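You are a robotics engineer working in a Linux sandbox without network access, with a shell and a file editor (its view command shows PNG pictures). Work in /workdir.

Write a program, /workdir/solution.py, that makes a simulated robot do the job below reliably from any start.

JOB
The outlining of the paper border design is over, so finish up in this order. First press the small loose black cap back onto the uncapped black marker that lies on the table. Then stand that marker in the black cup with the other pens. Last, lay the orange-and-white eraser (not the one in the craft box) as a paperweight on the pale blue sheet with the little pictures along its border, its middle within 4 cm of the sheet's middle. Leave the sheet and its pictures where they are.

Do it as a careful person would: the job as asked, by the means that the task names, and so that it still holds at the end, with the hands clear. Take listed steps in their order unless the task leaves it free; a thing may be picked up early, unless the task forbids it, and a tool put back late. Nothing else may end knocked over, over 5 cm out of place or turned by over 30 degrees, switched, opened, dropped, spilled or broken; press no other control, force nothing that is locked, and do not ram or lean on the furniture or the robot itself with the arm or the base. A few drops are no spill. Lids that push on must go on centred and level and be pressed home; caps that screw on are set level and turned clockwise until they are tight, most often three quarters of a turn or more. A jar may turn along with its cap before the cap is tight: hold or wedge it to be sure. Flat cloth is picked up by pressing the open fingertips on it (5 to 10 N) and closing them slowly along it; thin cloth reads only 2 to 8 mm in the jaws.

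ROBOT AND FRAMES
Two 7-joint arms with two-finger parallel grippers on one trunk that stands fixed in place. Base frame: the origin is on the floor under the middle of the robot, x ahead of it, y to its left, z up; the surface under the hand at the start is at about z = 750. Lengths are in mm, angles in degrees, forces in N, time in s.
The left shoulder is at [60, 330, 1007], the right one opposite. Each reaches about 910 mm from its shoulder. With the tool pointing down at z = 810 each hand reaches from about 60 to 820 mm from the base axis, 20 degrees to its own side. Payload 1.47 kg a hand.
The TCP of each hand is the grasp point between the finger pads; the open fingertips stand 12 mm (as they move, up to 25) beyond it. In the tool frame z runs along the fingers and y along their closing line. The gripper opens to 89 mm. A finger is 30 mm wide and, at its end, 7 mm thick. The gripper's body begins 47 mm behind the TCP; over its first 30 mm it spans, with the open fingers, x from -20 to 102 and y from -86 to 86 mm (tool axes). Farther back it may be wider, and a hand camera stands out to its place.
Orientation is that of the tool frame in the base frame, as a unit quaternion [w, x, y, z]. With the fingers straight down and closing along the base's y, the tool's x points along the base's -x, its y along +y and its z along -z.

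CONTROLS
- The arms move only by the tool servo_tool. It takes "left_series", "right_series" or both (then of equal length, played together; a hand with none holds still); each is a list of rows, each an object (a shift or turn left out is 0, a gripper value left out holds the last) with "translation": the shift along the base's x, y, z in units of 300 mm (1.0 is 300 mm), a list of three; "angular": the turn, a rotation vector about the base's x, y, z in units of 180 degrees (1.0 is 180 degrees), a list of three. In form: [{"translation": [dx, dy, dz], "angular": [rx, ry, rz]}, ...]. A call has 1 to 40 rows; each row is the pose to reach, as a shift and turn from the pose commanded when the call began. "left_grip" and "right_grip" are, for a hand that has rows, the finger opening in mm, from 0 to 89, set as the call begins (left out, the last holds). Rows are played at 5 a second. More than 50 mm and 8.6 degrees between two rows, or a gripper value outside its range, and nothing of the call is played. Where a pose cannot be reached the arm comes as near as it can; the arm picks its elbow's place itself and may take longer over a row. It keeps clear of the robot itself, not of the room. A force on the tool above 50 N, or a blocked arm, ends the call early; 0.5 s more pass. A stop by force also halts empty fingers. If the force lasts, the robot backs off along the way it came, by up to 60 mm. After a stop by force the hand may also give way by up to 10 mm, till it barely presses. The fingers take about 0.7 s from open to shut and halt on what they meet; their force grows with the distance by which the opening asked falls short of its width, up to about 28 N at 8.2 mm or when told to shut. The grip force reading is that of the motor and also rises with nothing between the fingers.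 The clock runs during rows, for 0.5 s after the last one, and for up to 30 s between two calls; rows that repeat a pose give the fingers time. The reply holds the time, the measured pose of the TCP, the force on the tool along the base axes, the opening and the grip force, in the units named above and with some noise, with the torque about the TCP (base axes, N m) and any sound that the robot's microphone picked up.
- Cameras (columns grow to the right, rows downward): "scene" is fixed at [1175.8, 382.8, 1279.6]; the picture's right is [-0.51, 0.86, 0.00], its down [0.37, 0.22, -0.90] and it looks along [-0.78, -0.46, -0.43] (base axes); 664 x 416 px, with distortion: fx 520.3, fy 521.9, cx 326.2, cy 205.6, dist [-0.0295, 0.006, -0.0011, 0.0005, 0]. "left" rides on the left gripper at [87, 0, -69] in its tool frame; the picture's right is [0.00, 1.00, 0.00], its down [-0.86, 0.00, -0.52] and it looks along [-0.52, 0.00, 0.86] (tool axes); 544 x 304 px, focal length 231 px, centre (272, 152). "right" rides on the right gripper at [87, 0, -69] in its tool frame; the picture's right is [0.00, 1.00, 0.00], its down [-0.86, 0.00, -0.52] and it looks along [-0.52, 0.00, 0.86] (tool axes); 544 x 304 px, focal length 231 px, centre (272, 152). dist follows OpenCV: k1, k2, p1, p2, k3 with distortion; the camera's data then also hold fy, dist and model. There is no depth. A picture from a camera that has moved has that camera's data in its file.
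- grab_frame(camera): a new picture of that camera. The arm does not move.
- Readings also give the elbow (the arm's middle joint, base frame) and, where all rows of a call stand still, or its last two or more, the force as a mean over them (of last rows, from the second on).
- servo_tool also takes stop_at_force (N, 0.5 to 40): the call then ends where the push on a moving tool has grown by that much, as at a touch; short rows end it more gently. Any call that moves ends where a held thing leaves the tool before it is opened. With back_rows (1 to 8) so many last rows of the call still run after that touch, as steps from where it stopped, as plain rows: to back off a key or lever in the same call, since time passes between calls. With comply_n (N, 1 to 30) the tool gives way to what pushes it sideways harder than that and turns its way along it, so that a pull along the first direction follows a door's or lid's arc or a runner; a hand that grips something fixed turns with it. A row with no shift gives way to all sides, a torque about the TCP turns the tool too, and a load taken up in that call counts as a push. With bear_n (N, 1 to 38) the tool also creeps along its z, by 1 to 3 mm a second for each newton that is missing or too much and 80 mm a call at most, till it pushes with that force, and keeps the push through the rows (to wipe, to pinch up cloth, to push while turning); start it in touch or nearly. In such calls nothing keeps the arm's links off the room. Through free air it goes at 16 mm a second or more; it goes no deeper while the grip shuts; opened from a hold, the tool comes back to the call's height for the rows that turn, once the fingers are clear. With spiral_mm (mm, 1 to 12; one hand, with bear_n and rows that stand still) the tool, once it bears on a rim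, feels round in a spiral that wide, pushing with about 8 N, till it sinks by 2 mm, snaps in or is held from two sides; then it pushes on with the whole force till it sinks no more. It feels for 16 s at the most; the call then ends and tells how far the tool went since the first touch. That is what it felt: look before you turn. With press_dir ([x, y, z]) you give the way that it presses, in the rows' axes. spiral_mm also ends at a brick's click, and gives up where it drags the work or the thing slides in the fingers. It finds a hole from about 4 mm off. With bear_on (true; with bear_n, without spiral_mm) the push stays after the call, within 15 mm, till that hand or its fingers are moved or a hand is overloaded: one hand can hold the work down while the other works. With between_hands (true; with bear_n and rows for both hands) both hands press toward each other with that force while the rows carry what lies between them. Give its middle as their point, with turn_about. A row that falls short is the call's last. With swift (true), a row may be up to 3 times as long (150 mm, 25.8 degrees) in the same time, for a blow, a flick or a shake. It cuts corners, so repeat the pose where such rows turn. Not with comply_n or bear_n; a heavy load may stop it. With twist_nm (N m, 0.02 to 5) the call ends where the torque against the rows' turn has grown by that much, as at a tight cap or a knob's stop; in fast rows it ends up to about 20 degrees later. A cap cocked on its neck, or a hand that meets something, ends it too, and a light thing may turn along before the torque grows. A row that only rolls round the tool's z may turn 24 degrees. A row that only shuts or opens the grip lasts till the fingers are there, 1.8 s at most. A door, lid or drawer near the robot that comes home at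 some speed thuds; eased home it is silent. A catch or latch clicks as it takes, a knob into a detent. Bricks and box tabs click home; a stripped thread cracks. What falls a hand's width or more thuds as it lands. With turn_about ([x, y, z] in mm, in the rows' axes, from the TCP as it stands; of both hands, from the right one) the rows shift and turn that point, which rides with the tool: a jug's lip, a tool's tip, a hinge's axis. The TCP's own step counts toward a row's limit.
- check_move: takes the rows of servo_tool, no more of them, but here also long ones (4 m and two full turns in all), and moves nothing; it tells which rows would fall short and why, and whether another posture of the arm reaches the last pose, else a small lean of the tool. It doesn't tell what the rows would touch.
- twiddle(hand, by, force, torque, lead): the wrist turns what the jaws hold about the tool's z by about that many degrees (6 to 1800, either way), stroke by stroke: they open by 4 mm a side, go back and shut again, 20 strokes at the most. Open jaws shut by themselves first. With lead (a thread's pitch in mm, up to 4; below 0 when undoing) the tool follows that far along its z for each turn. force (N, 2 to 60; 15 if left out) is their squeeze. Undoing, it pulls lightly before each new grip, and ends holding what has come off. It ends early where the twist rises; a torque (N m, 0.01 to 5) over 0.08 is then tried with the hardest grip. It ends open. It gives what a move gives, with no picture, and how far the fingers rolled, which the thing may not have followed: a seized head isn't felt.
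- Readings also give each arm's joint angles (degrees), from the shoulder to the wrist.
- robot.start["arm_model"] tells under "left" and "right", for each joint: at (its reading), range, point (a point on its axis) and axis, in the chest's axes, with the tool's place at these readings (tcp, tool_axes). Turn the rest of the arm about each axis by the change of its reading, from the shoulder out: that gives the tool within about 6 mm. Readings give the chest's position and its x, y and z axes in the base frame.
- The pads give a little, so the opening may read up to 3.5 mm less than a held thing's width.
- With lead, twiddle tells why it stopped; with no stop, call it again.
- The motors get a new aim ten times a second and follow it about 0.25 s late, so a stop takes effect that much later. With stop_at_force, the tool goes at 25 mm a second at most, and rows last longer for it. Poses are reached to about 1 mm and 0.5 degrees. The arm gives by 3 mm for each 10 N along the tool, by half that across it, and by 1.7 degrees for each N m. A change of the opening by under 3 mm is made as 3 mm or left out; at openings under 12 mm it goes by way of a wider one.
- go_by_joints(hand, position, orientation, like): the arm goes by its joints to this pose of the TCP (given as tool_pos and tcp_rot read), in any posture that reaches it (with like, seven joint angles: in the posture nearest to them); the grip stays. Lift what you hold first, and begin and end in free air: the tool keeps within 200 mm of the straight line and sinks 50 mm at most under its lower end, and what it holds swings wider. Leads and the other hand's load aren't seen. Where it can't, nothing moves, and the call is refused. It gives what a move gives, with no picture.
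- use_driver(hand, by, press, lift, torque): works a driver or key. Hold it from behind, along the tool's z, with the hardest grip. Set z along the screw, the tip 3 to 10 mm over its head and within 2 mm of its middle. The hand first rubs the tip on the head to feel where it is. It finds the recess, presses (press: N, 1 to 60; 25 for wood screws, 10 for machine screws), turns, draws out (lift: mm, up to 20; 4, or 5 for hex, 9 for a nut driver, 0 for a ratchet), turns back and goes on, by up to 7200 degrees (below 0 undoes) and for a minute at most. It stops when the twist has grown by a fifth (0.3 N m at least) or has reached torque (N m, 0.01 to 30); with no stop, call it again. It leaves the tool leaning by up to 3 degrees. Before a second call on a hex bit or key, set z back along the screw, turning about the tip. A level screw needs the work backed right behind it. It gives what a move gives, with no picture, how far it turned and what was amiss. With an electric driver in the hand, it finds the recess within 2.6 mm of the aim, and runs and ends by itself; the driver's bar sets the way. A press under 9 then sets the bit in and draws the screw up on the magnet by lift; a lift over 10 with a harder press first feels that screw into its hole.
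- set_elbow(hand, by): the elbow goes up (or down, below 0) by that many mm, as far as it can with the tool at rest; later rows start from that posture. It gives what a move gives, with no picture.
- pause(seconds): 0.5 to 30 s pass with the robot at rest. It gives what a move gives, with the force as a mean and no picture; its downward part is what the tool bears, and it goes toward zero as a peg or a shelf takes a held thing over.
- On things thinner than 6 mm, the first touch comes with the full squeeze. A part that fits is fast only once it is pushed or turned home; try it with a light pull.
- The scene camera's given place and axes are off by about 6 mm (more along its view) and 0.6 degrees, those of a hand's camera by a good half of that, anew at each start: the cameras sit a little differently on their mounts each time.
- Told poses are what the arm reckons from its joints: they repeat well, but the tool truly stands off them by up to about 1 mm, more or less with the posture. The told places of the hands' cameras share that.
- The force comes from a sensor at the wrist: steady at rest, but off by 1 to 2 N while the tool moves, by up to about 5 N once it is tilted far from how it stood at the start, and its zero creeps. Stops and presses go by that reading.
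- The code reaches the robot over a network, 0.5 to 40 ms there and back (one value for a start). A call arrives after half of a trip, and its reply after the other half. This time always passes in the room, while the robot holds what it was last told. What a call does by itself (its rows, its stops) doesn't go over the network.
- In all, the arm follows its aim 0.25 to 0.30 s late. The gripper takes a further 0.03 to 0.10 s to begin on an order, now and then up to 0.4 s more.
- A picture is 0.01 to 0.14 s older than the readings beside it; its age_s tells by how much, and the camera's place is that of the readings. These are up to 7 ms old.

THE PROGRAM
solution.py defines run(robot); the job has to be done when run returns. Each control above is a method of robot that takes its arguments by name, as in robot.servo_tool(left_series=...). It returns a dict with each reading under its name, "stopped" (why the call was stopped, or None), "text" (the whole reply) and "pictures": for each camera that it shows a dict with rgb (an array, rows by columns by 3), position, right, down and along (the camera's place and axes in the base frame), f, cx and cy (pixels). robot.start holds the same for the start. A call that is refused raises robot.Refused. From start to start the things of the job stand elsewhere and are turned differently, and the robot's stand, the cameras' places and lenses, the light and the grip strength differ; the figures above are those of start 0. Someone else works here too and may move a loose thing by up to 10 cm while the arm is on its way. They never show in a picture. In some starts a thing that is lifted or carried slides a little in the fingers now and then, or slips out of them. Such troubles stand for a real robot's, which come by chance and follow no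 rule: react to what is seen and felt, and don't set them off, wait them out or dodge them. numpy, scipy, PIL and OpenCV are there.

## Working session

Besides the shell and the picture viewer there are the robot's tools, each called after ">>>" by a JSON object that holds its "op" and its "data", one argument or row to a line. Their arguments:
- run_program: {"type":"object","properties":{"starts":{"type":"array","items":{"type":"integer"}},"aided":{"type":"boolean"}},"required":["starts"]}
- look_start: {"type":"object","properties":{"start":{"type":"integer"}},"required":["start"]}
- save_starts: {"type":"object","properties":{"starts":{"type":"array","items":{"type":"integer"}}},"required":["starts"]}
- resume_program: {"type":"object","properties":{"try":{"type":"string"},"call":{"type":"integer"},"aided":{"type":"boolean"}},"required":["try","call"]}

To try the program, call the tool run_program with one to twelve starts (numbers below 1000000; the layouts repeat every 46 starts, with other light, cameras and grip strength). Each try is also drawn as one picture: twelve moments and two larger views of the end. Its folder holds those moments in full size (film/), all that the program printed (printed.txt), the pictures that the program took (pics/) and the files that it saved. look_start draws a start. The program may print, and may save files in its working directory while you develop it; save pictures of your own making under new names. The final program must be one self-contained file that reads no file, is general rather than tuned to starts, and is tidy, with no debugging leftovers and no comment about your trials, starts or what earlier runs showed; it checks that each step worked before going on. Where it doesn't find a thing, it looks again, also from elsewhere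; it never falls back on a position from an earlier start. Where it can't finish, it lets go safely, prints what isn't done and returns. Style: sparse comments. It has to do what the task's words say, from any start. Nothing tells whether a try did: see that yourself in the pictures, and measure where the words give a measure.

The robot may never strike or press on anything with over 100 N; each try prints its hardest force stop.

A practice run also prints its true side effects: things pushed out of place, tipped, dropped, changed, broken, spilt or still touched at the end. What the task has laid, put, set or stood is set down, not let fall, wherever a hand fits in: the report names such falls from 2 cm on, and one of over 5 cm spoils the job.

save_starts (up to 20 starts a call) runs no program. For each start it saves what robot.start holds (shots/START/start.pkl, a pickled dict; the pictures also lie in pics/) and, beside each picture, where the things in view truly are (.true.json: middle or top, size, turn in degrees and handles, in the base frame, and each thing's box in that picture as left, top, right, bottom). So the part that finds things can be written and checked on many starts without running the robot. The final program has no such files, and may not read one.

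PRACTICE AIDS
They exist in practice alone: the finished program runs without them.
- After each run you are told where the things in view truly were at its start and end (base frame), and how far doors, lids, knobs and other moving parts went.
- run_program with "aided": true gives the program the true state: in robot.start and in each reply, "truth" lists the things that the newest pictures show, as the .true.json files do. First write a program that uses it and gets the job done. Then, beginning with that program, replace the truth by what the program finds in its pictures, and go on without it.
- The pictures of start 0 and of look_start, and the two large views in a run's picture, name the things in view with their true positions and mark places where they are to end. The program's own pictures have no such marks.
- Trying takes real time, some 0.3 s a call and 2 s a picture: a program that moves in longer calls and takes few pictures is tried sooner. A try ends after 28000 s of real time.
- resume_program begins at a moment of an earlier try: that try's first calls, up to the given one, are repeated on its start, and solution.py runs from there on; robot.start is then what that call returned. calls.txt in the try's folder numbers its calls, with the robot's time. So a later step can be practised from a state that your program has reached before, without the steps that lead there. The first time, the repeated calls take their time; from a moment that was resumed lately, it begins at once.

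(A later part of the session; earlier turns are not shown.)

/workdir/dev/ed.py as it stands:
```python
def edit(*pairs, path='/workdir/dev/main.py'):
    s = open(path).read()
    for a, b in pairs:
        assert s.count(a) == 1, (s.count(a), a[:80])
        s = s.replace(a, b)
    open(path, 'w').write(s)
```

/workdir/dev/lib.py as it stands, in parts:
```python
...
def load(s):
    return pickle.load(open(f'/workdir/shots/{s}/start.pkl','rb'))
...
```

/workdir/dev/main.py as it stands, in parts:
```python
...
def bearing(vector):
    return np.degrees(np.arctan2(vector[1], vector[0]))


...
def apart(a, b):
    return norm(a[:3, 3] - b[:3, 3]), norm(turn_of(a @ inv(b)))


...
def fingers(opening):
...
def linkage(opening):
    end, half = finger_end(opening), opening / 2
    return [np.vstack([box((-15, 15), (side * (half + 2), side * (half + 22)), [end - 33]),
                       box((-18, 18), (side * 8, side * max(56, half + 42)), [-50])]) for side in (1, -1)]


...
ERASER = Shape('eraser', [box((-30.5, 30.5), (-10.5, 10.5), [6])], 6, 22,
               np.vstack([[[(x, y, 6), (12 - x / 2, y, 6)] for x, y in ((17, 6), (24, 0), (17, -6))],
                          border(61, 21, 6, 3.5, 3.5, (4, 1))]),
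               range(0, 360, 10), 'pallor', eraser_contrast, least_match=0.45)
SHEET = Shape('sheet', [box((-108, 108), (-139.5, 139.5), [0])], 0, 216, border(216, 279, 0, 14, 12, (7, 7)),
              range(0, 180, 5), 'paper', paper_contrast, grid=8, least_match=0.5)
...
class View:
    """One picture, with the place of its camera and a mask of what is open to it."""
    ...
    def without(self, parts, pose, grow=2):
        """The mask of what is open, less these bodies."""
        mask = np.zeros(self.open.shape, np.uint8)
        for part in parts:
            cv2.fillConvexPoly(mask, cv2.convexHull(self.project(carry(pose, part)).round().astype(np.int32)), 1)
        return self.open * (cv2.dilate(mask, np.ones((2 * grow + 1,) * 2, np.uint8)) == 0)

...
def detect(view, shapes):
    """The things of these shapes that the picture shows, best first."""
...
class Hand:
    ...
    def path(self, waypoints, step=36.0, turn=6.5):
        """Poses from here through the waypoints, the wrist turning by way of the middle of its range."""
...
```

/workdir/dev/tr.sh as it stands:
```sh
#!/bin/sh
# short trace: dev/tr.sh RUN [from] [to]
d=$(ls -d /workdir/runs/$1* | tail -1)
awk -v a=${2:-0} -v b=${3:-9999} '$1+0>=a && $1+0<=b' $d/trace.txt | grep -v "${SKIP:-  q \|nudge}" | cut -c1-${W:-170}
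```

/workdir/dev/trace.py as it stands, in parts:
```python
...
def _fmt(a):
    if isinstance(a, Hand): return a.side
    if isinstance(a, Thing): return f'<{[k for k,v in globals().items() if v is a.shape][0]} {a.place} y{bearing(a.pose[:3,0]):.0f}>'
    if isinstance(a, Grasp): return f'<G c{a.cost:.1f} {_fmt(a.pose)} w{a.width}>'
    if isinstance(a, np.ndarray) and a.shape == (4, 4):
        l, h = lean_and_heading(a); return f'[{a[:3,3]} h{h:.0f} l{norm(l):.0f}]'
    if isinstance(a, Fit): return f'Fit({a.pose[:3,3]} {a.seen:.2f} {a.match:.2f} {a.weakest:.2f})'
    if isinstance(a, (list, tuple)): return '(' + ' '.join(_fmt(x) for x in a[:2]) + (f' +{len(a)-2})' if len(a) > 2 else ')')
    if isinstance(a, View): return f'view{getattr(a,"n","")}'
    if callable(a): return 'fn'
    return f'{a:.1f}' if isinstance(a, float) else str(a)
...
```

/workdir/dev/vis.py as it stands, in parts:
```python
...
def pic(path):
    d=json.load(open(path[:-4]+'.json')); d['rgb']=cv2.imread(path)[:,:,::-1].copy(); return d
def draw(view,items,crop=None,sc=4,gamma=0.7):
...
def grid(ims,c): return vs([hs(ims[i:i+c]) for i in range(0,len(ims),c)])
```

>>> {"op": "run_program", "data": {
  "starts": [1,3,5]
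}}

```text
start 1: the program ran to its end; ended at 328 s after 217 calls; force stops 0; side effects: none; picture: runs/018_start1/film.png
truly, at the start (base frame, mm): permanent marker middle [387.0, 280.0, 756.0], turned 90.0 degrees; pen cup middle [659.0, -108.0, 796.0], turned 166.0 degrees; eraser middle [509.0, 52.0, 756.0], turned 57.0 degrees; border sheet middle [787.0, -56.0, 750.0], its own corners [[904.0, -188.0, 750.0], [886.0, 91.0, 750.0], [670.0, 76.0, 750.0], [688.0, -202.0, 750.0]], 100% lying open; ballpoint pen cap middle [619.0, -115.0, 876.0], turned -156.0 degrees; gel pen cap middle [626.0, -132.0, 882.0], turned -112.0 degrees; permanent marker cap middle [400.0, 100.0, 767.0], turned 90.0 degrees; felt pen cap middle [642.0, -146.0, 888.0], turned -64.0 degrees; felt pen cap middle [655.0, -150.0, 894.0], turned -15.0 degrees; felt pen cap middle [665.0, -148.0, 886.0], turned 36.0 degrees; pencil middle [626.0, -98.0, 840.0], turned 156.0 degrees; whiteboard marker cap middle [676.0, -114.0, 871.0], turned 105.0 degrees; highlighter cap middle [654.0, -92.0, 848.0], turned -44.0 degrees; paint marker cap middle [673.0, -97.0, 864.0], turned -159.0 degrees; ballpoint pen middle [627.0, -113.0, 821.0], turned -156.0 degrees; gel pen middle [633.0, -127.0, 824.0], turned -112.0 degrees
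truly, at the end (base frame, mm): permanent marker middle [364.0, -78.0, 756.0], turned 30.0 degrees; pen cup middle [659.0, -108.0, 796.0], turned 166.0 degrees; eraser middle [576.0, 26.0, 756.0], turned 57.0 degrees; border sheet middle [787.0, -56.0, 750.0], its own corners [[904.0, -188.0, 750.0], [886.0, 91.0, 750.0], [670.0, 76.0, 750.0], [688.0, -202.0, 750.0]], 100% lying open; rubber roller middle [534.0, 434.0, 762.0], turned 98.0 degrees; roller drum middle [525.0, 500.0, 766.0], turned to 0.6 degrees (shut 0.0, open 360.0); permanent marker cap middle [360.0, 162.0, 756.0], turned 60.0 degrees; envelope cut-out middle [635.0, 354.0, 750.0], its own corners [[648.0, 327.0, 750.0], [655.0, 378.0, 751.0], [622.0, 383.0, 751.0], [615.0, 331.0, 750.0]], 100% lying open; camera cut-out middle [634.0, 465.0, 750.0], its own corners [[642.0, 443.0, 750.0], [651.0, 480.0, 751.0], [629.0, 486.0, 751.0], [620.0, 449.0, 750.0]], 100% lying open; plant cut-out middle [649.0, 415.0, 750.0], its own corners [[670.0, 416.0, 750.0], [666.0, 427.0, 750.0], [633.0, 423.0, 751.0], [641.0, 398.0, 750.0]], 100% lying open; gel pen cap middle [626.0, -132.0, 882.0], turned -112.0 degrees; felt pen cap middle [642.0, -146.0, 888.0], turned -64.0 degrees; lamp cut-out middle [626.0, 274.0, 750.0], its own corners [[636.0, 247.0, 750.0], [639.0, 279.0, 750.0], [608.0, 286.0, 750.0], [621.0, 250.0, 750.0]], 100% lying open; felt pen cap middle [655.0, -150.0, 894.0], turned -15.0 degrees; lined note slip middle [525.0, 655.0, 750.0], its own corners [[557.0, 588.0, 750.0], [568.0, 715.0, 750.0], [493.0, 722.0, 750.0], [482.0, 595.0, 750.0]], 100% lying open; ballpoint pen cap middle [619.0, -115.0, 876.0], turned -156.0 degrees
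truly, parts that move: roller drum turns from 0 (shut) to 360 (open) degrees: 0.6 at the start, 0.6 to 0.6 on the way, 0.6 at the end
Trying again: the marker slipped out of the fingers.
Trying again: the cap slipped out of the fingers.
Trying again: the cap had to be moved to a better place first.
Trying again: the cap had to be moved to a better place first.
Trying again: the cap had to be moved to a better place first.
Trying again: the cap had to be moved to a better place first.
Trying again: the cap had to be moved to a better place first.
Trying again: the cap had to be moved to a better place first.
Trying again: the cap had to be moved to a better place first.
Stopping: too many setbacks.
Not done: cap the marker; stand the marker in the cup; lay the eraser on the sheet.
cpu 29 calls 217

start 3: the program ran to its end; ended at 239 s after 160 calls; force stops 0; side effects: none; picture: runs/018_start3/film.png
truly, at the start (base frame, mm): permanent marker middle [387.0, 230.0, 756.0], turned 90.0 degrees; pen cup middle [595.0, 62.0, 796.0], turned -63.0 degrees; eraser middle [318.0, -55.0, 756.0], turned -137.0 degrees; border sheet middle [787.0, -106.0, 750.0], its own corners [[904.0, -238.0, 750.0], [886.0, 41.0, 750.0], [670.0, 26.0, 750.0], [688.0, -252.0, 750.0]], 100% lying open; felt pen cap middle [610.0, 99.0, 886.0], turned 167.0 degrees; whiteboard marker cap middle [588.0, 79.0, 871.0], turned -124.0 degrees; paint marker cap middle [577.0, 65.0, 864.0], turned -28.0 degrees; felt pen cap middle [627.0, 89.0, 894.0], turned 116.0 degrees; felt pen cap middle [635.0, 73.0, 888.0], turned 67.0 degrees; highlighter cap middle [586.0, 48.0, 848.0], turned 87.0 degrees; gel pen cap middle [634.0, 52.0, 882.0], turned 19.0 degrees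; ballpoint pen cap middle [626.0, 37.0, 876.0], turned -25.0 degrees; permanent marker cap middle [400.0, 50.0, 767.0], turned 90.0 degrees; felt pen middle [606.0, 92.0, 826.0], turned 167.0 degrees; whiteboard marker middle [588.0, 79.0, 818.0], turned -124.0 degrees; paint marker middle [577.0, 65.0, 815.0], turned -28.0 degrees
truly, at the end (base frame, mm): permanent marker middle [600.0, 61.0, 821.0], turned 52.0 degrees; pen cup middle [595.0, 62.0, 796.0], turned -63.0 degrees; eraser middle [790.0, -98.0, 756.0], turned 105.0 degrees; border sheet middle [789.0, -104.0, 750.0], its own corners [[908.0, -234.0, 750.0], [884.0, 44.0, 750.0], [669.0, 26.0, 750.0], [693.0, -252.0, 750.0]], 100% lying open; roller drum middle [525.0, 450.0, 766.0], turned to 0.6 degrees (shut 0.0, open 360.0); rubber roller middle [534.0, 384.0, 762.0], turned 98.0 degrees; camera cut-out middle [634.0, 415.0, 750.0], its own corners [[642.0, 393.0, 750.0], [651.0, 430.0, 751.0], [629.0, 436.0, 751.0], [620.0, 399.0, 750.0]], 100% lying open; plant cut-out middle [649.0, 365.0, 750.0], its own corners [[670.0, 366.0, 750.0], [666.0, 377.0, 750.0], [633.0, 373.0, 751.0], [641.0, 348.0, 750.0]], 100% lying open; envelope cut-out middle [635.0, 304.0, 750.0], its own corners [[648.0, 277.0, 750.0], [655.0, 328.0, 751.0], [622.0, 333.0, 751.0], [615.0, 281.0, 750.0]], 100% lying open; lined note slip middle [525.0, 605.0, 750.0], its own corners [[557.0, 538.0, 750.0], [568.0, 665.0, 750.0], [493.0, 672.0, 750.0], [482.0, 545.0, 750.0]], 100% lying open; paper burnisher middle [615.0, 550.0, 753.0], turned 102.0 degrees; felt pen cap middle [610.0, 99.0, 886.0], turned 167.0 degrees; lamp cut-out middle [626.0, 224.0, 750.0], its own corners [[636.0, 197.0, 750.0], [639.0, 229.0, 750.0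], [608.0, 236.0, 750.0], [621.0, 200.0, 750.0]], 100% lying open; clock cut-out middle [701.0, 427.0, 750.0], its own corners [[712.0, 410.0, 750.0], [719.0, 431.0, 751.0], [691.0, 442.0, 751.0], [685.0, 417.0, 750.0]], 100% lying open; whiteboard marker cap middle [588.0, 79.0, 871.0], turned -124.0 degrees; felt pen cap middle [627.0, 89.0, 894.0], turned 116.0 degrees
truly, parts that move: roller drum turns from 0 (shut) to 360 (open) degrees: 0.6 at the start, 0.6 to 0.6 on the way, 0.6 at the end; box latch turns from 0 (shut) to 128 (open) degrees: 128 at the start, 128 to 128 on the way, 128 at the end; binder clip jaw turns from 0 (shut) to 35 (open) degrees: -0 at the start, -0 to -0 on the way, -0 at the end; binder clip jaw turns from 0 (shut) to 35 (open) degrees: -0 at the start, -0 to -0 on the way, -0 at the end; binder clip jaw turns from 0 (shut) to 35 (open) degrees: -0 at the start, -0 to -0 on the way, -0 at the end; binder clip jaw turns from 0 (shut) to 35 (open) degrees: -0 at the start, -0 to -0 on the way, -0 at the end
Trying again: the fingers did not get round the marker.
Trying again: the arm did not get where it was sent.
Done.
cpu 30 calls 160

start 5: the program ran to its end; ended at 438 s after 291 calls; force stops 0; side effects: none; picture: runs/018_start5/film.png
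truly, at the start (base frame, mm): permanent marker middle [387.0, 230.0, 756.0], turned 90.0 degrees; pen cup middle [553.0, -20.0, 796.0], turned 98.0 degrees; eraser middle [339.0, 61.0, 756.0], turned 59.0 degrees; border sheet middle [787.0, -105.0, 750.0], its own corners [[904.0, -237.0, 750.0], [885.0, 41.0, 750.0], [670.0, 27.0, 750.0], [689.0, -252.0, 750.0]], 100% lying open; felt pen cap middle [514.0, -35.0, 894.0], turned -83.0 degrees; felt pen cap middle [527.0, -51.0, 886.0], turned -32.0 degrees; felt pen cap middle [512.0, -17.0, 888.0], turned -132.0 degrees; gel pen cap middle [519.0, 2.0, 882.0], turned -180.0 degrees; whiteboard marker cap middle [554.0, -38.0, 871.0], turned 37.0 degrees; ballpoint pen cap middle [532.0, 14.0, 876.0], turned 136.0 degrees; paint marker cap middle [569.0, -29.0, 864.0], turned 133.0 degrees; felt pen middle [523.0, -32.0, 830.0], turned -83.0 degrees; felt pen middle [533.0, -44.0, 826.0], turned -32.0 degrees; felt pen middle [521.0, -17.0, 827.0], turned -132.0 degrees; highlighter cap middle [566.0, -10.0, 848.0], turned -112.0 degrees; gel pen middle [526.0, -2.0, 824.0], turned -180.0 degrees
truly, at the end (base frame, mm): permanent marker middle [547.0, -17.0, 821.0], turned 168.0 degrees; pen cup middle [553.0, -20.0, 796.0], turned 98.0 degrees; eraser middle [785.0, -94.0, 756.0], turned 105.0 degrees; border sheet middle [787.0, -105.0, 750.0], its own corners [[905.0, -237.0, 750.0], [885.0, 41.0, 750.0], [670.0, 26.0, 750.0], [689.0, -252.0, 750.0]], 100% lying open; roller drum middle [525.0, 450.0, 766.0], turned to 0.6 degrees (shut 0.0, open 360.0); rubber roller middle [534.0, 384.0, 762.0], turned 98.0 degrees; camera cut-out middle [634.0, 415.0, 750.0], its own corners [[642.0, 394.0, 750.0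], [651.0, 431.0, 751.0], [629.0, 436.0, 751.0], [620.0, 399.0, 750.0]], 100% lying open; plant cut-out middle [649.0, 365.0, 750.0], its own corners [[670.0, 366.0, 750.0], [666.0, 377.0, 750.0], [633.0, 374.0, 751.0], [641.0, 348.0, 750.0]], 100% lying open; envelope cut-out middle [635.0, 305.0, 750.0], its own corners [[648.0, 277.0, 750.0], [655.0, 329.0, 751.0], [622.0, 334.0, 751.0], [615.0, 281.0, 750.0]], 100% lying open; lined note slip middle [525.0, 605.0, 750.0], its own corners [[557.0, 539.0, 750.0], [568.0, 665.0, 750.0], [492.0, 672.0, 750.0], [481.0, 545.0, 750.0]], 100% lying open; paper burnisher middle [615.0, 550.0, 753.0], turned 102.0 degrees; lamp cut-out middle [626.0, 225.0, 750.0], its own corners [[636.0, 198.0, 750.0], [638.0, 229.0, 750.0], [608.0, 236.0, 750.0], [621.0, 200.0, 750.0]], 100% lying open; felt pen cap middle [527.0, -50.0, 886.0], turned -32.0 degrees; clock cut-out middle [701.0, 427.0, 750.0], its own corners [[711.0, 410.0, 750.0], [719.0, 432.0, 751.0], [691.0, 443.0, 751.0], [684.0, 418.0, 750.0]], 100% lying open; felt pen cap middle [514.0, -35.0, 894.0], turned -83.0 degrees; shoe cut-out middle [715.0, 371.0, 750.0], its own corners [[730.0, 359.0, 750.0], [713.0, 395.0, 751.0], [703.0, 362.0, 750.0], [711.0, 349.0, 750.0]], 100% lying open
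truly, parts that move: roller drum turns from 0 (shut) to 360 (open) degrees: 0.6 at the start, 0.6 to 0.6 on the way, 0.6 at the end; binder clip jaw turns from 0 (shut) to 35 (open) degrees: -0 at the start, -0 to -0 on the way, -0 at the end; binder clip jaw turns from 0 (shut) to 35 (open) degrees: -0 at the start, -0 to -0 on the way, -0 at the end; binder clip jaw turns from 0 (shut) to 35 (open) degrees: -0 at the start, -0 to -0 on the way, -0 at the end; binder clip jaw turns from 0 (shut) to 35 (open) degrees: -0 at the start, -0 to -0 on the way, -0 at the end; binder clip jaw turns from 0 (shut) to 35 (open) degrees: -0 at the start, -0 to -0 on the way, -0 at the end; box latch turns from 0 (shut) to 128 (open) degrees: 128 at the start, 128 to 128 on the way, 128 at the end; binder clip jaw turns from 0 (shut) to 35 (open) degrees: -0 at the start, -0 to -0 on the way, -0 at the end
Trying again: the marker slipped out of the fingers.
Trying again: the cap slipped out of the fingers.
Trying again: the cap had to be moved to a better place first.
Trying again: the marker has shifted too far in the fingers.
Trying again: the marker slipped out of the fingers.
Done.
cpu 40 calls 291
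```

```bash
cd /workdir && sh dev/tr.sh 018_start1 0 130
```

```text
  0   spot view marker = (<BARE [388.2 277.  755.5] y0> <BARE [387.2 277.1 755.5] y0> +20)
  0   spot view cap = (<STANDING_CAP [397.3 100.1 767. ] y0> <LYING_CAP [843.8  74.5 756.2] y17> +3)
  0   spot view cup = (<CUP [ 658.9 -107.7  795. ] y0> <CUP [ 658.6 -107.7  795. ] y0>)
  0   spot view eraser = (<ERASER [505.   51.4 756. ] y57>)
  0   spot view sheet = (<SHEET [783.1 -54.8 750. ] y4> <SHEET [848.3 220.5 750. ] y13> +1)
  0 > locate left marker
  3   travel left [[398.9 277.4 889.9] h-9 l10] 89 = True
  4   spot view4 marker = (<BARE [386.8 281.5 755.5] y0> <BARE [386.7 281.5 755.5] y0> +16)
  6   travel left [[398.8 281.6 840.7] h0 l0] 33 ([[398.8 281.6 775.7] h0 l0]) = True
  7   spot view7 marker = (<BARE [386.4 281.1 755.5] y0> <BARE [386.5 281.1 755.5] y0> +17)
  7 > take left <BARE [386.4 281.1 755.5] y0> <G c0.0 [[398.4 281.2 775.7] h0 l0] w11>
  9   feel left [[398.4 281.2 783.7] h0 l0] = False
 10   feel left [[398.4 281.2 768.7] h0 l0] = True
 14 > locate right cap
 14 > park left [[ 441.    96.7  895.1    8. ]
 [ 387.5  138.7  895.1    8. ]
 [ 431.3   84.3  892.3    8. ]
 [ 377.8  126.3  892.3    8. ]
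 [ 435.5   86.4  914.4   15. ]
 [ 378.8  130.8  914.4   15. ]
 [ 445.6   73.4  936.9   20. ]
 [ 363.8  137.6  936.9   20. ]
 [ 422.4   82.8  976.3   28. ]
 [ 378.4  117.3  976.3   28. ]
 [ 412.1   82.5 1013.7   36. ]
 [ 380.6  107.2 1013.7   36. ]
 [ 392.4   89.8 1050.1   48. ]
 [ 387.    83.  1099.4   46. ]
 [ 381.4   75.8 1150.6   50. ]
 [ 373.    65.1  997.9   26. ]
 [ 452.8  166.9  995.3   22. ]
 [ 431.9  140.2 1020.8   20. ]
 [ 334.9   17.2 1137.4   46. ]
 [ 386.6  -23.8 1137.3   38. ]
 [ 345.7  -57.8 1176.3   38. ]
 [ 265.3  -70.7 1221.3   52. ]
 [ 225.6 -120.9 1269.2   48. ]]
 17   travel left [[430. 400. 870.] h11 l0] = True
 19   travel right [[407.9 109.6 907.4] h52 l10] 89 = True
 20   spot view20 cap = (<STANDING_CAP [400.6 100.8 767. ] y0> <STANDING_CAP [400.5 100.8 767. ] y0> +1)
 22   travel right [[400.6 100.8 851.6] h52 l0] 34.5 ([[400.6 100.8 786.6] h52 l0]) = True
 23   spot view23 cap = (<STANDING_CAP [399.9 100.6 767. ] y0> <STANDING_CAP [399.9 100.6 767. ] y0> +1)
 23 > take right <STANDING_CAP [399.9 100.6 767. ] y0> <G c0.0 [[399.9 100.6 786.6] h52 l0] w12.5>
 25   feel right [[399.9 100.6 794.6] h52 l0] = False
 26   feel right [[399.9 100.6 786.6] h52 l0] = False
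 29 > meet 
 31   travel right [[ 397.1  146.4 1023.9] h-5 l18] None = True
 33   stopped: stopped in row 29 (left hand): the held thing left the tool; the commanded pose is now the measured one None
 33 !! travel the marker slipped out of the fingers
 33 > locate left marker
 33 > park right [[ 401.5  246.2  877.5    8. ]
 [ 411.6  313.5  877.5    8. ]
 [ 385.9  248.6  874.7    8. ]
 [ 396.   315.8  874.7    8. ]
 [ 389.8  246.   896.8   15. ]
 [ 400.5  317.2  896.8   15. ]
 [ 383.5  230.7  919.3   20. ]
 [ 398.9  333.6  919.3   20. ]
 [ 380.2  255.5  958.7   28. ]
 [ 388.5  310.9  958.7   28. ]
 [ 374.9  264.4  996.1   36. ]
 [ 380.8  303.9  996.1   36. ]
 [ 371.5  285.1 1032.5   48. ]
 [ 362.9  286.4 1081.8   46. ]
 [ 354.   287.7 1133.    50. ]
 [ 340.4  289.8  980.3   26. ]
 [ 468.4  270.6  977.7   22. ]
 [ 434.8  275.6 1003.2   20. ]
 [ 279.9  298.3 1119.8   46. ]
 [ 289.2  363.6 1119.7   38. ]
 [ 240.3  359.6 1163.7   38. ]
 [ 177.9  313.  1214.6   52. ]
 [ 119.6  321.4 1268.7   48. ]]
 35   stopped: stopped in row 14 (right hand): the held thing left the tool; the commanded pose is now the measured one None
 35 !! travel the cap slipped out of the fingers
 35 > locate left marker
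 37   travel left [[396.4 281.4 889.7] h-9 l10] 89 = True
 38   spot view38 marker = (<BARE [384.8 235.8 755.5] y-54> <BARE [384.7 235.9 755.5] y-54> +13)
 40   travel left [[391.8 226.1 840.7] h-54 l0] 33 ([[391.8 226.1 775.7] h-54 l0]) = True
 41   spot view41 marker = (<BARE [385.5 235.3 755.5] y-55> <BARE [385.5 235.3 755.5] y-55> +11)
 41 > take left <BARE [385.5 235.3 755.5] y-55> <G c0.1 [[392.5 225.5 775.7] h-55 l0] w11>
 43   feel left [[392.5 225.5 783.7] h-55 l0] = False
 44   feel left [[392.5 225.5 768.7] h-55 l0] = True
 48 > locate right cap
 48 > park left [[ 443.6   97.   895.1    8. ]
 [ 390.2  139.2  895.1    8. ]
 [ 433.8   84.7  892.3    8. ]
 [ 380.4  126.8  892.3    8. ]
 [ 438.    86.7  914.4   15. ]
 [ 381.5  131.4  914.4   15. ]
 [ 448.1   73.7  936.9   20. ]
 [ 366.5  138.2  936.9   20. ]
 [ 424.9   83.1  976.3   28. ]
 [ 381.   117.8  976.3   28. ]
 [ 414.6   82.9 1013.7   36. ]
 [ 383.2  107.7 1013.7   36. ]
 [ 394.9   90.3 1050.1   48. ]
 [ 389.5   83.4 1099.4   46. ]
 [ 383.9   76.4 1150.6   50. ]
 [ 375.4   65.6  997.9   26. ]
 [ 455.6  167.2  995.3   22. ]
 [ 434.6  140.5 1020.8   20. ]
 [ 337.2   17.9 1137.4   46. ]
 [ 388.8  -23.3 1137.3   38. ]
 [ 347.7  -57.2 1176.2   38. ]
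 [ 267.2  -70.  1221.    52. ]
 [ 227.2 -120.1 1268.8   48. ]]
 51   travel left [[430. 340. 870.] h2 l0] = True
 53   travel right [[410.5 110.  907.4] h52 l10] 89 = True
 54   spot view54 cap = (<LYING_CAP [462.9  -7.4 756.2] y23> <LYING_CAP [462.9  -7.3 756.2] y22> +3)
 56   travel right [[462.9  -7.4 840.7] h23 l0] 34.5 ([[462.9  -7.4 775.7] h23 l0]) = True
 57   spot view57 cap = (<LYING_CAP [462.6  -8.1 756.2] y24> <LYING_CAP [462.6  -8.1 756.2] y23> +2)
 57 > take right <LYING_CAP [462.6  -8.1 756.2] y24> <G c7.3 [[462.6  -8.1 775.7] h24 l0] w12.5>
 59   feel right [[462.6  -8.1 783.7] h24 l0] = False
 60   feel right [[462.6  -8.1 768.7] h24 l0] = True
 64 > put_down right ((6.3 [[360.  160.  756.2] h150 l0]) (8.2 [[360.  160.  756.2] h180 l0]) +18)
 66   travel right [[360.3 160.  840.3] h150 l0] = True
 67   feel right [[360.3 160.  785.3] h150 l0] = False
 68   feel right [[360.3 160.  767.3] h150 l0] = True
 70 > locate right cap
 70 > park left [[ 403.6  161.6  883.8    8. ]
 [ 345.6  197.1  883.8    8. ]
 [ 395.4  148.1  881.1    8. ]
 [ 337.4  183.6  881.1    8. ]
 [ 399.3  150.7  903.1   15. ]
 [ 337.9  188.3  903.1   15. ]
 [ 410.9  139.   925.6   20. ]
 [ 322.2  193.3  925.6   20. ]
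 [ 386.8  145.6  965.    28. ]
 [ 339.   174.8  965.    28. ]
 [ 376.5  144.1 1002.4   36. ]
 [ 342.4  165.  1002.4   36. ]
 [ 356.1  149.1 1038.9   48. ]
 [ 351.6  141.7 1088.1   46. ]
 [ 346.9  134.  1139.3   50. ]
 [ 339.7  122.3  986.6   26. ]
 [ 407.3  232.7  984.1   22. ]
 [ 389.6  203.7 1009.6   20. ]
 [ 307.5   70.3 1126.1   46. ]
 [ 363.6   35.6 1126.1   38. ]
 [ 326.7   -3.1 1164.6   38. ]
 [ 248.2  -25.5 1209.2   52. ]
 [ 214.3  -80.3 1256.6   48. ]]
 72   travel left [[430. 400. 870.] h11 l0] = True
 74   travel right [[369.3 170.5 896.1] h59 l10] 89 = True
 75   spot view75 cap = (<LYING_CAP [362.  160.8 756.2] y149> <LYING_CAP [361.9 160.8 756.2] y150> +5)
 76   check: right hand would fall short: row 10, 11, 12, 13 (row 10: the arm would meet the other arm; short by 6.0 mm and 7.0 degrees; another posture of the arm reache
 77   check: right hand would fall short: row 11, 12, 13, 14 (row 11: the arm would meet the other arm; short by 5.0 mm and 9.0 degrees; another posture of the arm reache
 78   check: right hand would fall short: row 8, 9, 10, 11 (row 8: the arm would meet the other arm; short by 6.0 mm and 10.0 degrees; another posture of the arm reaches 
 78   travel right [[314.7 188.7 818.9] h-31 l55] 34.5 ([[353.5 165.8 777.4] h-31 l55]) = False
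 80   travel right [[362.  160.8 840.7] h-31 l0] 34.5 ([[362.  160.8 775.7] h-31 l0]) = True
 81   spot view81 cap = (<LYING_CAP [361.9 159.6 756.2] y150> <LYING_CAP [361.9 159.6 756.2] y150> +3)
 81 > take right <LYING_CAP [361.9 159.6 756.2] y150> <G c7.9 [[361.9 159.6 775.7] h-30 l0] w12.5>
 83   feel right [[361.9 159.6 783.7] h-30 l0] = False
 84   feel right [[361.9 159.6 768.7] h-30 l0] = True
 88 > put_down right ((6.3 [[360.  160.  756.2] h150 l0]) (8.2 [[360.  160.  756.2] h180 l0]) +18)
 90   travel right [[360.2 160.3 840.5] h-30 l0] = True
 91   feel right [[360.2 160.3 785.5] h-30 l0] = False
 92   feel right [[360.2 160.3 767.5] h-30 l0] = True
 94 > locate right cap
 96   travel right [[369.3 170.5 896.1] h59 l10] 89 = True
 97   spot view97 cap = (<LYING_CAP [360.7 162.  756.2] y150> <LYING_CAP [360.7 162.1 756.2] y149> +4)
 98   check: right hand would fall short: row 10, 11, 12, 13 (row 10: the arm would meet the other arm; short by 8.0 mm and 7.0 degrees; another posture of the arm reache
 99   check: right hand would fall short: row 10, 11, 12, 13, 14 (row 10: the arm would meet the other arm; short by 4.0 mm and 7.0 degrees; another posture of the arm re
100   check: right hand would fall short: row 8, 9, 10, 11 (row 8: the arm would meet the other arm; short by 6.0 mm and 10.0 degrees; another posture of the arm reaches 
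100   travel right [[313.  189.2 818.9] h-30 l55] 34.5 ([[352.1 166.9 777.4] h-30 l55]) = False
102   travel right [[360.7 162.  840.7] h-30 l0] 34.5 ([[360.7 162.  775.7] h-30 l0]) = True
103   spot view103 cap = (<LYING_CAP [360.8 161.1 756.2] y150> <LYING_CAP [360.7 161.1 756.2] y150> +2)
103 > take right <LYING_CAP [360.8 161.1 756.2] y150> <G c7.9 [[360.8 161.1 775.7] h-30 l0] w12.5>
105   feel right [[360.8 161.1 783.7] h-30 l0] = False
106   feel right [[360.8 161.1 768.7] h-30 l0] = True
110 > put_down right ((6.3 [[360.  160.  756.2] h150 l0]) (8.2 [[360.  160.  756.2] h180 l0]) +18)
112   travel right [[360.7 160.1 840.6] h-30 l0] = True
113   feel right [[360.7 160.1 785.6] h-30 l0] = False
114   feel right [[360.7 160.1 767.6] h-30 l0] = True
116 > locate right cap
118   travel right [[369.3 170.5 896.1] h59 l10] 89 = True
119   spot view119 cap = (<LYING_CAP [360.7 162.3 756.2] y151> <LYING_CAP [360.7 162.3 756.2] y151> +6)
120   check: right hand would fall short: row 9, 10, 11, 12 (row 9: the arm would meet the other arm; short by 6.0 mm and 7.0 degrees; another posture of the arm reaches 
121   check: right hand would fall short: row 10, 11, 12, 13, 14 (row 10: the arm would meet the other arm; short by 3.0 mm and 4.0 degrees; another posture of the arm re
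122   check: right hand would fall short: row 7, 8, 9, 10 (row 7: the arm would meet the other arm; short by 6.0 mm and 10.0 degrees; another posture of the arm reaches t
122   travel right [[312.7 188.9 818.9] h-29 l55] 34.5 ([[352.1 167.1 777.4] h-29 l55]) = False
124   travel right [[360.7 162.3 840.7] h-29 l0] 34.5 ([[360.7 162.3 775.7] h-29 l0]) = True
125   spot view125 cap = (<LYING_CAP [361.  160.8 756.2] y151> <LYING_CAP [361.  160.8 756.2] y151> +1)
125 > take right <LYING_CAP [361.  160.8 756.2] y151> <G c7.9 [[361.  160.8 775.7] h-29 l0] w12.5>
127   feel right [[361.  160.8 783.7] h-29 l0] = False
128   feel right [[361.  160.8 768.7] h-29 l0] = True
 [ 399.   -79.9  826.9    8. ]
 [ 332.1 -100.   826.9    8. ]
 [ 391.   -66.   826.9    8. ]
 [ 334.4 -107.9  847.9   15. ]
 [ 396.8  -71.9  847.9   15. ]
 [ 320.6 -115.9  870.7   20. ]
 [ 410.6  -63.9  870.7   20. ]
 [ 341.3 -103.9  910.7   28. ]
 [ 389.8  -75.9  910.7   28. ]
 [ 348.3  -99.9  948.7   36. ]
 [ 382.9  -79.9  948.7   36. ]
 [ 365.6  -89.9  985.7   48. ]
 [ 365.6  -89.9 1035.7   46. ]
 [ 365.6  -89.9 1087.7   50. ]
 [ 345.6  -55.3  939.7   26. ]
 [ 409.1 -165.3  914.7   22. ]
 [ 394.6 -140.2  945.7   20. ]
 [ 320.9  -28.5 1087.7   46. ]
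 [ 374.2   10.3 1087.7   38. ]
 [ 337.8   41.7 1132.9   38. ]
 [ 261.6   52.9 1185.    52. ]
 [ 227.8   99.4 1240.6   48. ]
 [ 329.1  -26.8  821.3    5.5]
 [ 341.4  -48.1  821.1    5.5]
 [ 353.7  -69.3  821.     5.5]
 [ 366.   -90.6  820.8    5.5]
 [ 378.3 -111.8  820.7    5.5]
 [ 390.6 -133.   820.5    5.5]
 [ 340.3 -113.8  761.6    8. ]
 [ 399.1  -79.8  761.6    8. ]
 [ 332.3  -99.9  761.6    8. ]
 [ 391.1  -65.9  761.6    8. ]
 [ 334.5 -107.9  782.6   15. ]
 [ 396.9  -71.9  782.6   15. ]
 [ 320.7 -115.9  805.4   20. ]
 [ 410.7  -63.9  805.4   20. ]
 [ 341.5 -103.9  845.4   28. ]
 [ 390.   -75.9  845.4   28. ]
 [ 348.4  -99.9  883.4   36. ]
 [ 383.   -79.9  883.4   36. ]
 [ 365.7  -89.9  920.4   48. ]
 [ 365.7  -89.9  970.4   46. ]
 [ 365.7  -89.9 1022.4   50. ]
 [ 345.7  -55.2  874.4   26. ]
 [ 409.2 -165.2  849.4   22. ]
 [ 394.7 -140.1  880.4   20. ]
 [ 321.   -28.4 1022.4   46. ]
 [ 374.3   10.4 1022.4   38. ]
 [ 342.4   35.5 1074.4   38. ]
 [ 271.5   39.6 1134.3   52. ]
 [ 243.2   78.4 1198.3   48. ]
 [ 329.2  -26.8  755.9    5.5]
 [ 341.5  -48.   755.8    5.5]
 [ 353.8  -69.3  755.6    5.5]
 [ 366.1  -90.5  755.5    5.5]
 [ 378.4 -111.7  755.3    5.5]
 [ 390.7 -133.   755.2    5.5]]
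```

```bash
cd /workdir && python - <<'EOF'
import sys; sys.path.insert(0,'dev')
from ed import edit
edit(("    if isinstance(a, Fit):", "    if isinstance(a, np.ndarray) and a.size > 6: return f'array{a.shape}'\n    if isinstance(a, Fit):"), path='/workdir/dev/trace.py')
edit(("| grep -v", "| grep -v '^ *\\[' | grep -v"), path='/workdir/dev/tr.sh')
EOF
SKIP='nudge\|spot' W=150 sh dev/tr.sh 018_start3 0 170
```

```text
  0 > locate left marker
  1       q left [  27  -24   -8  122   -3   81 -160] go_by_joints
  1       q right [  54  -19  -16  113   -5   85 -140] go_by_joints
  3       q left [ -1 -26  18 155  13  40 -10] 
  3   travel left [[399.4 225.9 901.9] h-17 l10] 89 = True
  6       q left [ -7 -11  24 151   7  40  11] 
  6   travel left [[399.3 231.5 840.7] h-0 l0] 33 ([[399.3 231.5 775.7] h-0 l0]) = True
  7 > take left <BARE [386.9 231.4 755.5] y-0> <G c0.0 [[398.9 231.4 775.7] h-0 l0] w11>
  9       q left [ -8   0  25 153   1  27  15] 
  9   feel left [[398.9 231.4 783.7] h-0 l0] = False
 10   feel left [[398.9 231.4 768.7] h-0 l0] = True
 13       q left [ -7 -11  24 151   7  39  10] 
 13 !! take the fingers did not get round the marker
 13 > locate left marker
 15       q left [ -1 -26  18 155  12  41  -9] 
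 15   travel left [[399.  228.2 901.9] h-17 l10] 89 = True
 18       q left [-17 -12  22 152   7  39  34] 
 18   travel left [[408.1 302.1 840.7] h34 l0] 33 ([[408.1 302.1 775.7] h34 l0]) = True
 19 > take left <BARE [396.7 294.4 755.5] y34> <G c0.2 [[406.6 301.1 775.7] h34 l0] w11>
 21       q left [-18  -1  23 154   1  27  39] 
 21   feel left [[406.6 301.1 783.7] h34 l0] = False
 22   feel left [[406.6 301.1 768.7] h34 l0] = True
 26       q left [-16 -12  22 152   7  40  34] 
 26 > locate right cap
 28       q right [ 50   8  -1 119   0  43   0] 
 28   travel right [[411.5  66.4 915.9] h48 l10] 89 = True
 31   travel right [[400.8  49.6 851.6] h48 l0] 34.5 ([[400.8  49.6 786.6] h48 l0]) = True
 32 > take right <STANDING_CAP [400.8  49.5 767. ] y0> <G c0.0 [[400.8  49.5 786.6] h48 l0] w12.5>
 34       q right [ 51  22  -3 119   2  39  -1] 
 34   feel right [[400.8  49.5 794.6] h48 l0] = False
 35   feel right [[400.8  49.5 786.6] h48 l0] = False
 38       q right [ 50  16  -2 117   1  47  -1] 
 38 > meet 
 40       q right [ 51   0  -3 112  13  54  46] 
 40   travel right [[ 397.1   86.4 1023.9] h-5 l18] None = True
 41       q left [  3 -11   2 152   1  39  38] go_by_joints
 43       q left [  10   11  -18  142   72   82 -152] 
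 44   travel left [[403.2 156.3 874.4] h-95 l72] = True
 44 > measure_marker 
 47   fit_held (view46 view47) <BARE [402.4 140.9 857.2] y-95> ok d [-0.3  0.   0.7] [-0.  -0.   0.2] 0.57 0.88
 47 > put_cap_on [[402.3 140.3 856.7] h-95 l72]
 47 > line_up [[402.3 140.3 856.7] h-95 l72]
 49       q right [ 51   6  -2 115  14  46  46] 
 50   fit_held (view50) <STANDING_CAP [399.9 110.9 948. ] y-97> ok d [ 0.2 -0.7 -0.1] [-0.  -0.2  0.4] 0.28 0.78
 52   fit_held (view52) <STANDING_CAP [399.4 113.3 941.9] y-96> ok d [ 0.2 -0.6 -0.4] [-0.   0.8  0.4] 0.27 0.82
 70   stopped: None snap
 75 > measure_marker 
 78   fit_held (view77 view78) <CAPPED [401.9 140.2 856.5] y-96> ok d [ 0.7  0.  -0.1] [-0.   0.2  0. ] 0.61 0.76
 78 > hand_over [[401.9 140.1 857.2] h-95 l72]
 79       q right [ 54   4   0 127 -33  24  91] 
 86       q right [ 54  -1   2 123 -26  33  84] 
 86 > stand_in_cup 
 88       q right [ 47  -3 -10 108   0  49   0] 
 88   travel right [[ 512.1    3.2 1089.6] h36 l25] = True
 89   fit_held (view89) <CAPPED [ 515.     5.7 1006.1] y-9> ok d [0.3 0.1 0.1] [ 0.  -0.5 -0.9] 0.67 0.95
 91       q right [ 46   8 -10  97   3  50  -2] 
 91   travel right [[ 556.3   33.8 1089.2] h36 l25] = True
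 92   fit_held (view92) <CAPPED [ 559.9   36.1 1005.5] y179> ok d [0.4 0.  0.2] [ 0. -0.  0.] 0.67 0.94
 94       q right [ 50  18 -17  84   8  54  -4] 
 94   travel right [[ 598.4   56.6 1089. ] h35 l25] = True
 95       q right [ 47  25 -13 102  12  29  -8] 
 95   feel right [[598.4  56.6 922. ] h35 l25] = False
 96   feel right [[598.4  56.6 894. ] h35 l25] = True
 98       q right [ 48  18 -14  96   8  41  -5] 
 98 > marker_in_cup 
100       q right [ 48  21 -14  88   6  50  -4] 
100   travel right [[ 595.1   60.5 1033. ] h36 l22] 89 = True
101 > locate right sheet
103       q right [ 33  27 -19  93  17  27 -11] 
103   travel right [[ 740.  -118.   982.3] h17 l34] 89 = True
104 > locate right eraser
105       q right [25 26 -9 94  8 26 -5] go_by_joints
107       q right [ 43 -16   4 148   1  38  -1] 
107   travel right [[329.  -39.3 904.6] h47 l10] 89 = True
110       q right [  51   -1  -17  142   30   47 -121] 
110   travel right [[333.1 -66.3 838. ] h134 l22] 84 ([[318.8 -51.4 777. ] h134 l22]) = True
111 > take right <ERASER [317.9 -53.8 756. ] y-136> <G c3.3 [[316.  -51.9 777. ] h134 l22] w62>
113       q right [  52    6  -13  145   40   38 -129] 
113   feel right [[316.  -51.9 785. ] h134 l22] = False
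114   feel right [[316.  -51.9 770. ] h134 l22] = False
117       q right [  56   -2  -18  144   31   44 -120] 
117 > put_down right ((0.0 [[ 787.6 -108.4  756. ] h0 l0]) (0.0 [[ 787.6 -108.4  756. ] h15 l0]) +238)
120       q right [ 39  58 -36  66  41  44 -17] 
120   travel right [[ 788.4 -109.8  840.3] h15 l22] = True
121   feel right [[ 788.4 -109.8  785.3] h15 l22] = False
122   feel right [[ 788.4 -109.8  767.3] h15 l22] = True
124 > locate right sheet
125       q right [ 30  50 -19  75  20  36  -9] go_by_joints
127       q right [ 34  27 -20  94  18  27 -12] 
127   travel right [[ 739.6 -122.5  981.9] h17 l34] 89 = True
128 > locate right eraser
130       q right [ 29  45 -18  71  18  44  -9] 
130   travel right [[ 773.2 -112.3  904.4] h17 l22] 89 = True
133   travel right [[ 775.2 -137.1  838. ] h14 l22] 84 ([[ 795.2 -132.2  777. ] h14 l22]) = True
136       q right [ 30  49 -19  76  21  35  -8] 
136   travel right [[ 770.  -114.8  838. ] h14 l22] 84 ([[ 790.  -109.8  777. ] h14 l22]) = True
137 > take right <ERASER [ 787.8 -110.   756. ] y106> <G c2.6 [[ 790.4 -109.3  777. ] h16 l22] w62>
139       q right [ 27  59 -16  67  21  35 -10] 
139   feel right [[ 790.4 -109.3  785. ] h16 l22] = False
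140   feel right [[ 790.4 -109.3  770. ] h16 l22] = False
143 !! take the arm did not get where it was sent
143 > put_down right ((0.0 [[ 787.5 -100.7  756. ] h0 l0]) (0.0 [[ 787.5 -100.7  756. ] h15 l0]) +238)
145   travel right [[791.3 -98.1 841.1] h15 l22] = True
146   feel right [[791.3 -98.1 786.1] h15 l22] = False
147   feel right [[791.3 -98.1 768.1] h15 l22] = True
149       q right [ 30  50 -17  74  18  36  -7] 
149 > locate right sheet
151       q right [ 33  28 -18  93  16  28 -10] 
151   travel right [[ 739.5 -115.3  981.9] h17 l34] 89 = True
152 > locate right eraser
154       q right [ 28  45 -16  71  16  44  -8] 
154   travel right [[ 773.1 -104.7  904.4] h17 l22] 89 = True
155 > park left
156       q left [ -11   10   -6  139   63   86 -152] go_by_joints
158       q left [-26 -20  13 126   5  74  -4] 
158   travel left [[ 430.  400. 1030.] h11 l0] = True
158 > park right
160       q right [ 25 -24 -30 126 -12  74  11] 
160   travel right [[ 430. -400. 1030.] h-11 l0] = True
```

View /workdir/runs/018_start3/film.png

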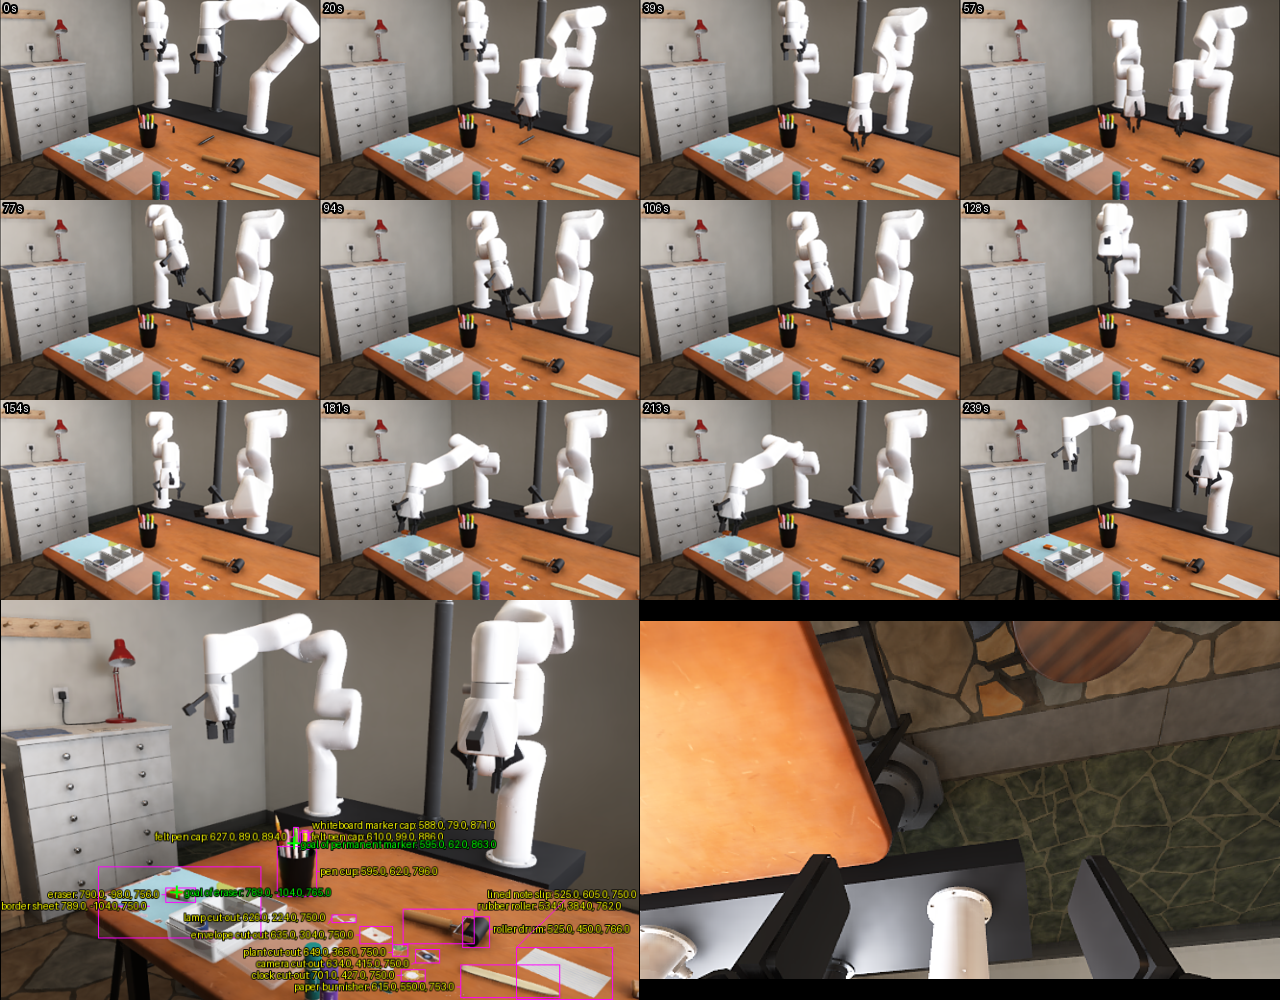

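```bash
cd /workdir && SKIP='nudge\|  q \|feel' W=220 sh dev/tr.sh 018_start3 100 156 | grep 'spot\|stopped'; sed -n 140,146p runs/018_start3/calls.txt | cut -c1-250; ls runs/018_start3/pics | grep png | tr '\n' ' '; cat dev/vis.py
```

```text
101   spot view101 marker = ()
101   spot view101 cap = ()
104   spot view104 sheet = (<SHEET [ 787.6 -108.4  750. ] y3> <SHEET [ 789.8 -138.7  750. ] y4>)
108   spot view108 eraser = (<ERASER [320.6 -53.3 756. ] y-136>)
111   spot view111 eraser = (<ERASER [317.9 -53.8 756. ] y-136>)
128   spot view128 sheet = (<SHEET [ 787.5 -100.7  750. ] y3> <SHEET [ 789.2 -139.2  750. ] y3>)
131   spot view131 eraser = (<ERASER [ 792.6 -132.8  756. ] y-76>)
134   spot view134 eraser = (<ERASER [ 787.5 -110.4  756. ] y104>)
137   spot view137 eraser = (<ERASER [ 787.8 -110.   756. ] y106>)
152   spot view152 sheet = (<SHEET [ 789.1 -107.5  750. ] y4> <SHEET [ 790.9 -129.4  750. ] y4> +1)
155   spot view155 eraser = (<ERASER [789.7 -98.9 756. ] y106>)
140 207.8 s servo_tool
141 207.8 s grab_frame
142 210.1 s servo_tool
143 211.5 s servo_tool
144 211.7 s check_move
145 212.7 s servo_tool
146 215.8 s servo_tool
000_left.png 000_right.png 000_scene.png 006_left.png 009_left.png 016_left.png 020_left.png 024_left.png 030_left.png 037_right.png 040_right.png 045_right.png 058_left.png 059_right.png 062_left.png 065_left.png 094_left.png 095_right.png 108_right.png 112_right.png 123_right.png 126_right.png 131_right.png 134_right.png 139_right.png 155_right.png 158_right.png 161_right.png 164_right.png 169_right.png 181_right.png 185_right.png import sys; sys.path.insert(0,'/workdir/dev')
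import numpy as np, cv2, json, pickle
from scipy.spatial.transform import Rotation
def P(rep,h):
    q=rep[h+'_tcp_rot']; T=np.eye(4); T[:3,:3]=Rotation.from_quat([*q[1:],q[0]]).as_matrix(); T[:3,3]=rep[h+'_tool_pos']; return T
def pic(path):
    d=json.load(open(path[:-4]+'.json')); d['rgb']=cv2.imread(path)[:,:,::-1].copy(); return d
def draw(view,items,crop=None,sc=4,gamma=0.7):
    im=(255*(view.rgb[:,:,::-1]/255)**gamma).astype(np.uint8).copy()
    im[view.open<0.5]=im[view.open<0.5]*0.7+np.array([60,0,0])
    x0,y0,x1,y1=crop or (0,0,im.shape[1],im.shape[0])
    im=cv2.resize(im[y0:y1,x0:x1],None,fx=sc,fy=sc,interpolation=cv2.INTER_CUBIC)
    for parts,T in items:
        p,n=view.outline(parts,T); px=view.project(p@T[:3,:3].T+T[:3,3])
        for u,v in px: cv2.circle(im,(int((u-x0+.5)*sc),int((v-y0+.5)*sc)),1 if sc>2 else 0,(0,255,0),-1)
    return im
def hs(ims):
    H=max(i.shape[0] for i in ims); return np.hstack([np.pad(i,((0,H-i.shape[0]),(0,4),(0,0))) for i in ims])
def vs(ims):
    W=max(i.shape[1] for i in ims); return np.vstack([np.pad(i,((0,4),(0,W-i.shape[1]),(0,0))) for i in ims])
def grid(ims,c): return vs([hs(ims[i:i+c]) for i in range(0,len(ims),c)])
```

```bash
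cd /workdir && cat > dev/runview.py <<'EOF'
"""Rebuilds the views of a run: views(run) -> {call: (View, info)}"""
import sys, glob; sys.path.insert(0,'/workdir/dev')
from main import *
import main as M
from vis import *
np.set_printoptions(suppress=True, precision=1, linewidth=200)
def views(run):
    d=sorted(glob.glob(f'/workdir/runs/{run}*'))[-1]; V=pickle.load(open(d+'/views.pkl','rb'))
    files=[f for f in sorted(glob.glob(d+'/pics/*.png')) if '/000_' not in f]
    out={}
    for (n,info),f in zip(sorted(V.items()),files):
        assert f.endswith(info['side']+'.png'),(n,f)
        v=View(pic(f),info['camera']); T=info['hands'][info['side']][0]
        for pose,o,_ in info['hands'].values():
            if apart(pose,T)[0]<200: v.open=v.without(fingers(o)+linkage(o),pose)
        out[n]=(v,info)
    return out
EOF
python - <<'EOF'
import sys; sys.path.insert(0,'dev')
from runview import *
V=views('018_start3'); ims=[]
for n,sh in ((128,SHEET),(131,ERASER),(134,ERASER),(152,SHEET)):
    v=V[n][0]; f=detect(v,[sh]); print(n,[(t.place,round(bearing(t.pose[:3,0]))) for t in f])
    ims.append(draw(v,[(t.shape.parts,t.pose) for t in f[:1]],sc=1,gamma=1) if 0 else cv2.resize(draw(v,[(t.shape.parts,t.pose) for t in f[:1]],sc=3,gamma=1),None,fx=.45,fy=.45,interpolation=cv2.INTER_AREA))
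cv2.imwrite('pics/g.png',grid(ims,2))
EOF
```

```text
128 [(array([ 787.5, -100.7,  750. ]), 3), (array([ 789.2, -139.2,  750. ]), 3)]
131 [(array([ 792.6, -132.8,  756. ]), -76)]
134 [(array([ 787.5, -110.4,  756. ]), 104)]
152 [(array([ 789.1, -107.5,  750. ]), 4), (array([ 790.9, -129.4,  750. ]), 4), (array([784.8, -52. , 750. ]), 4)]
```

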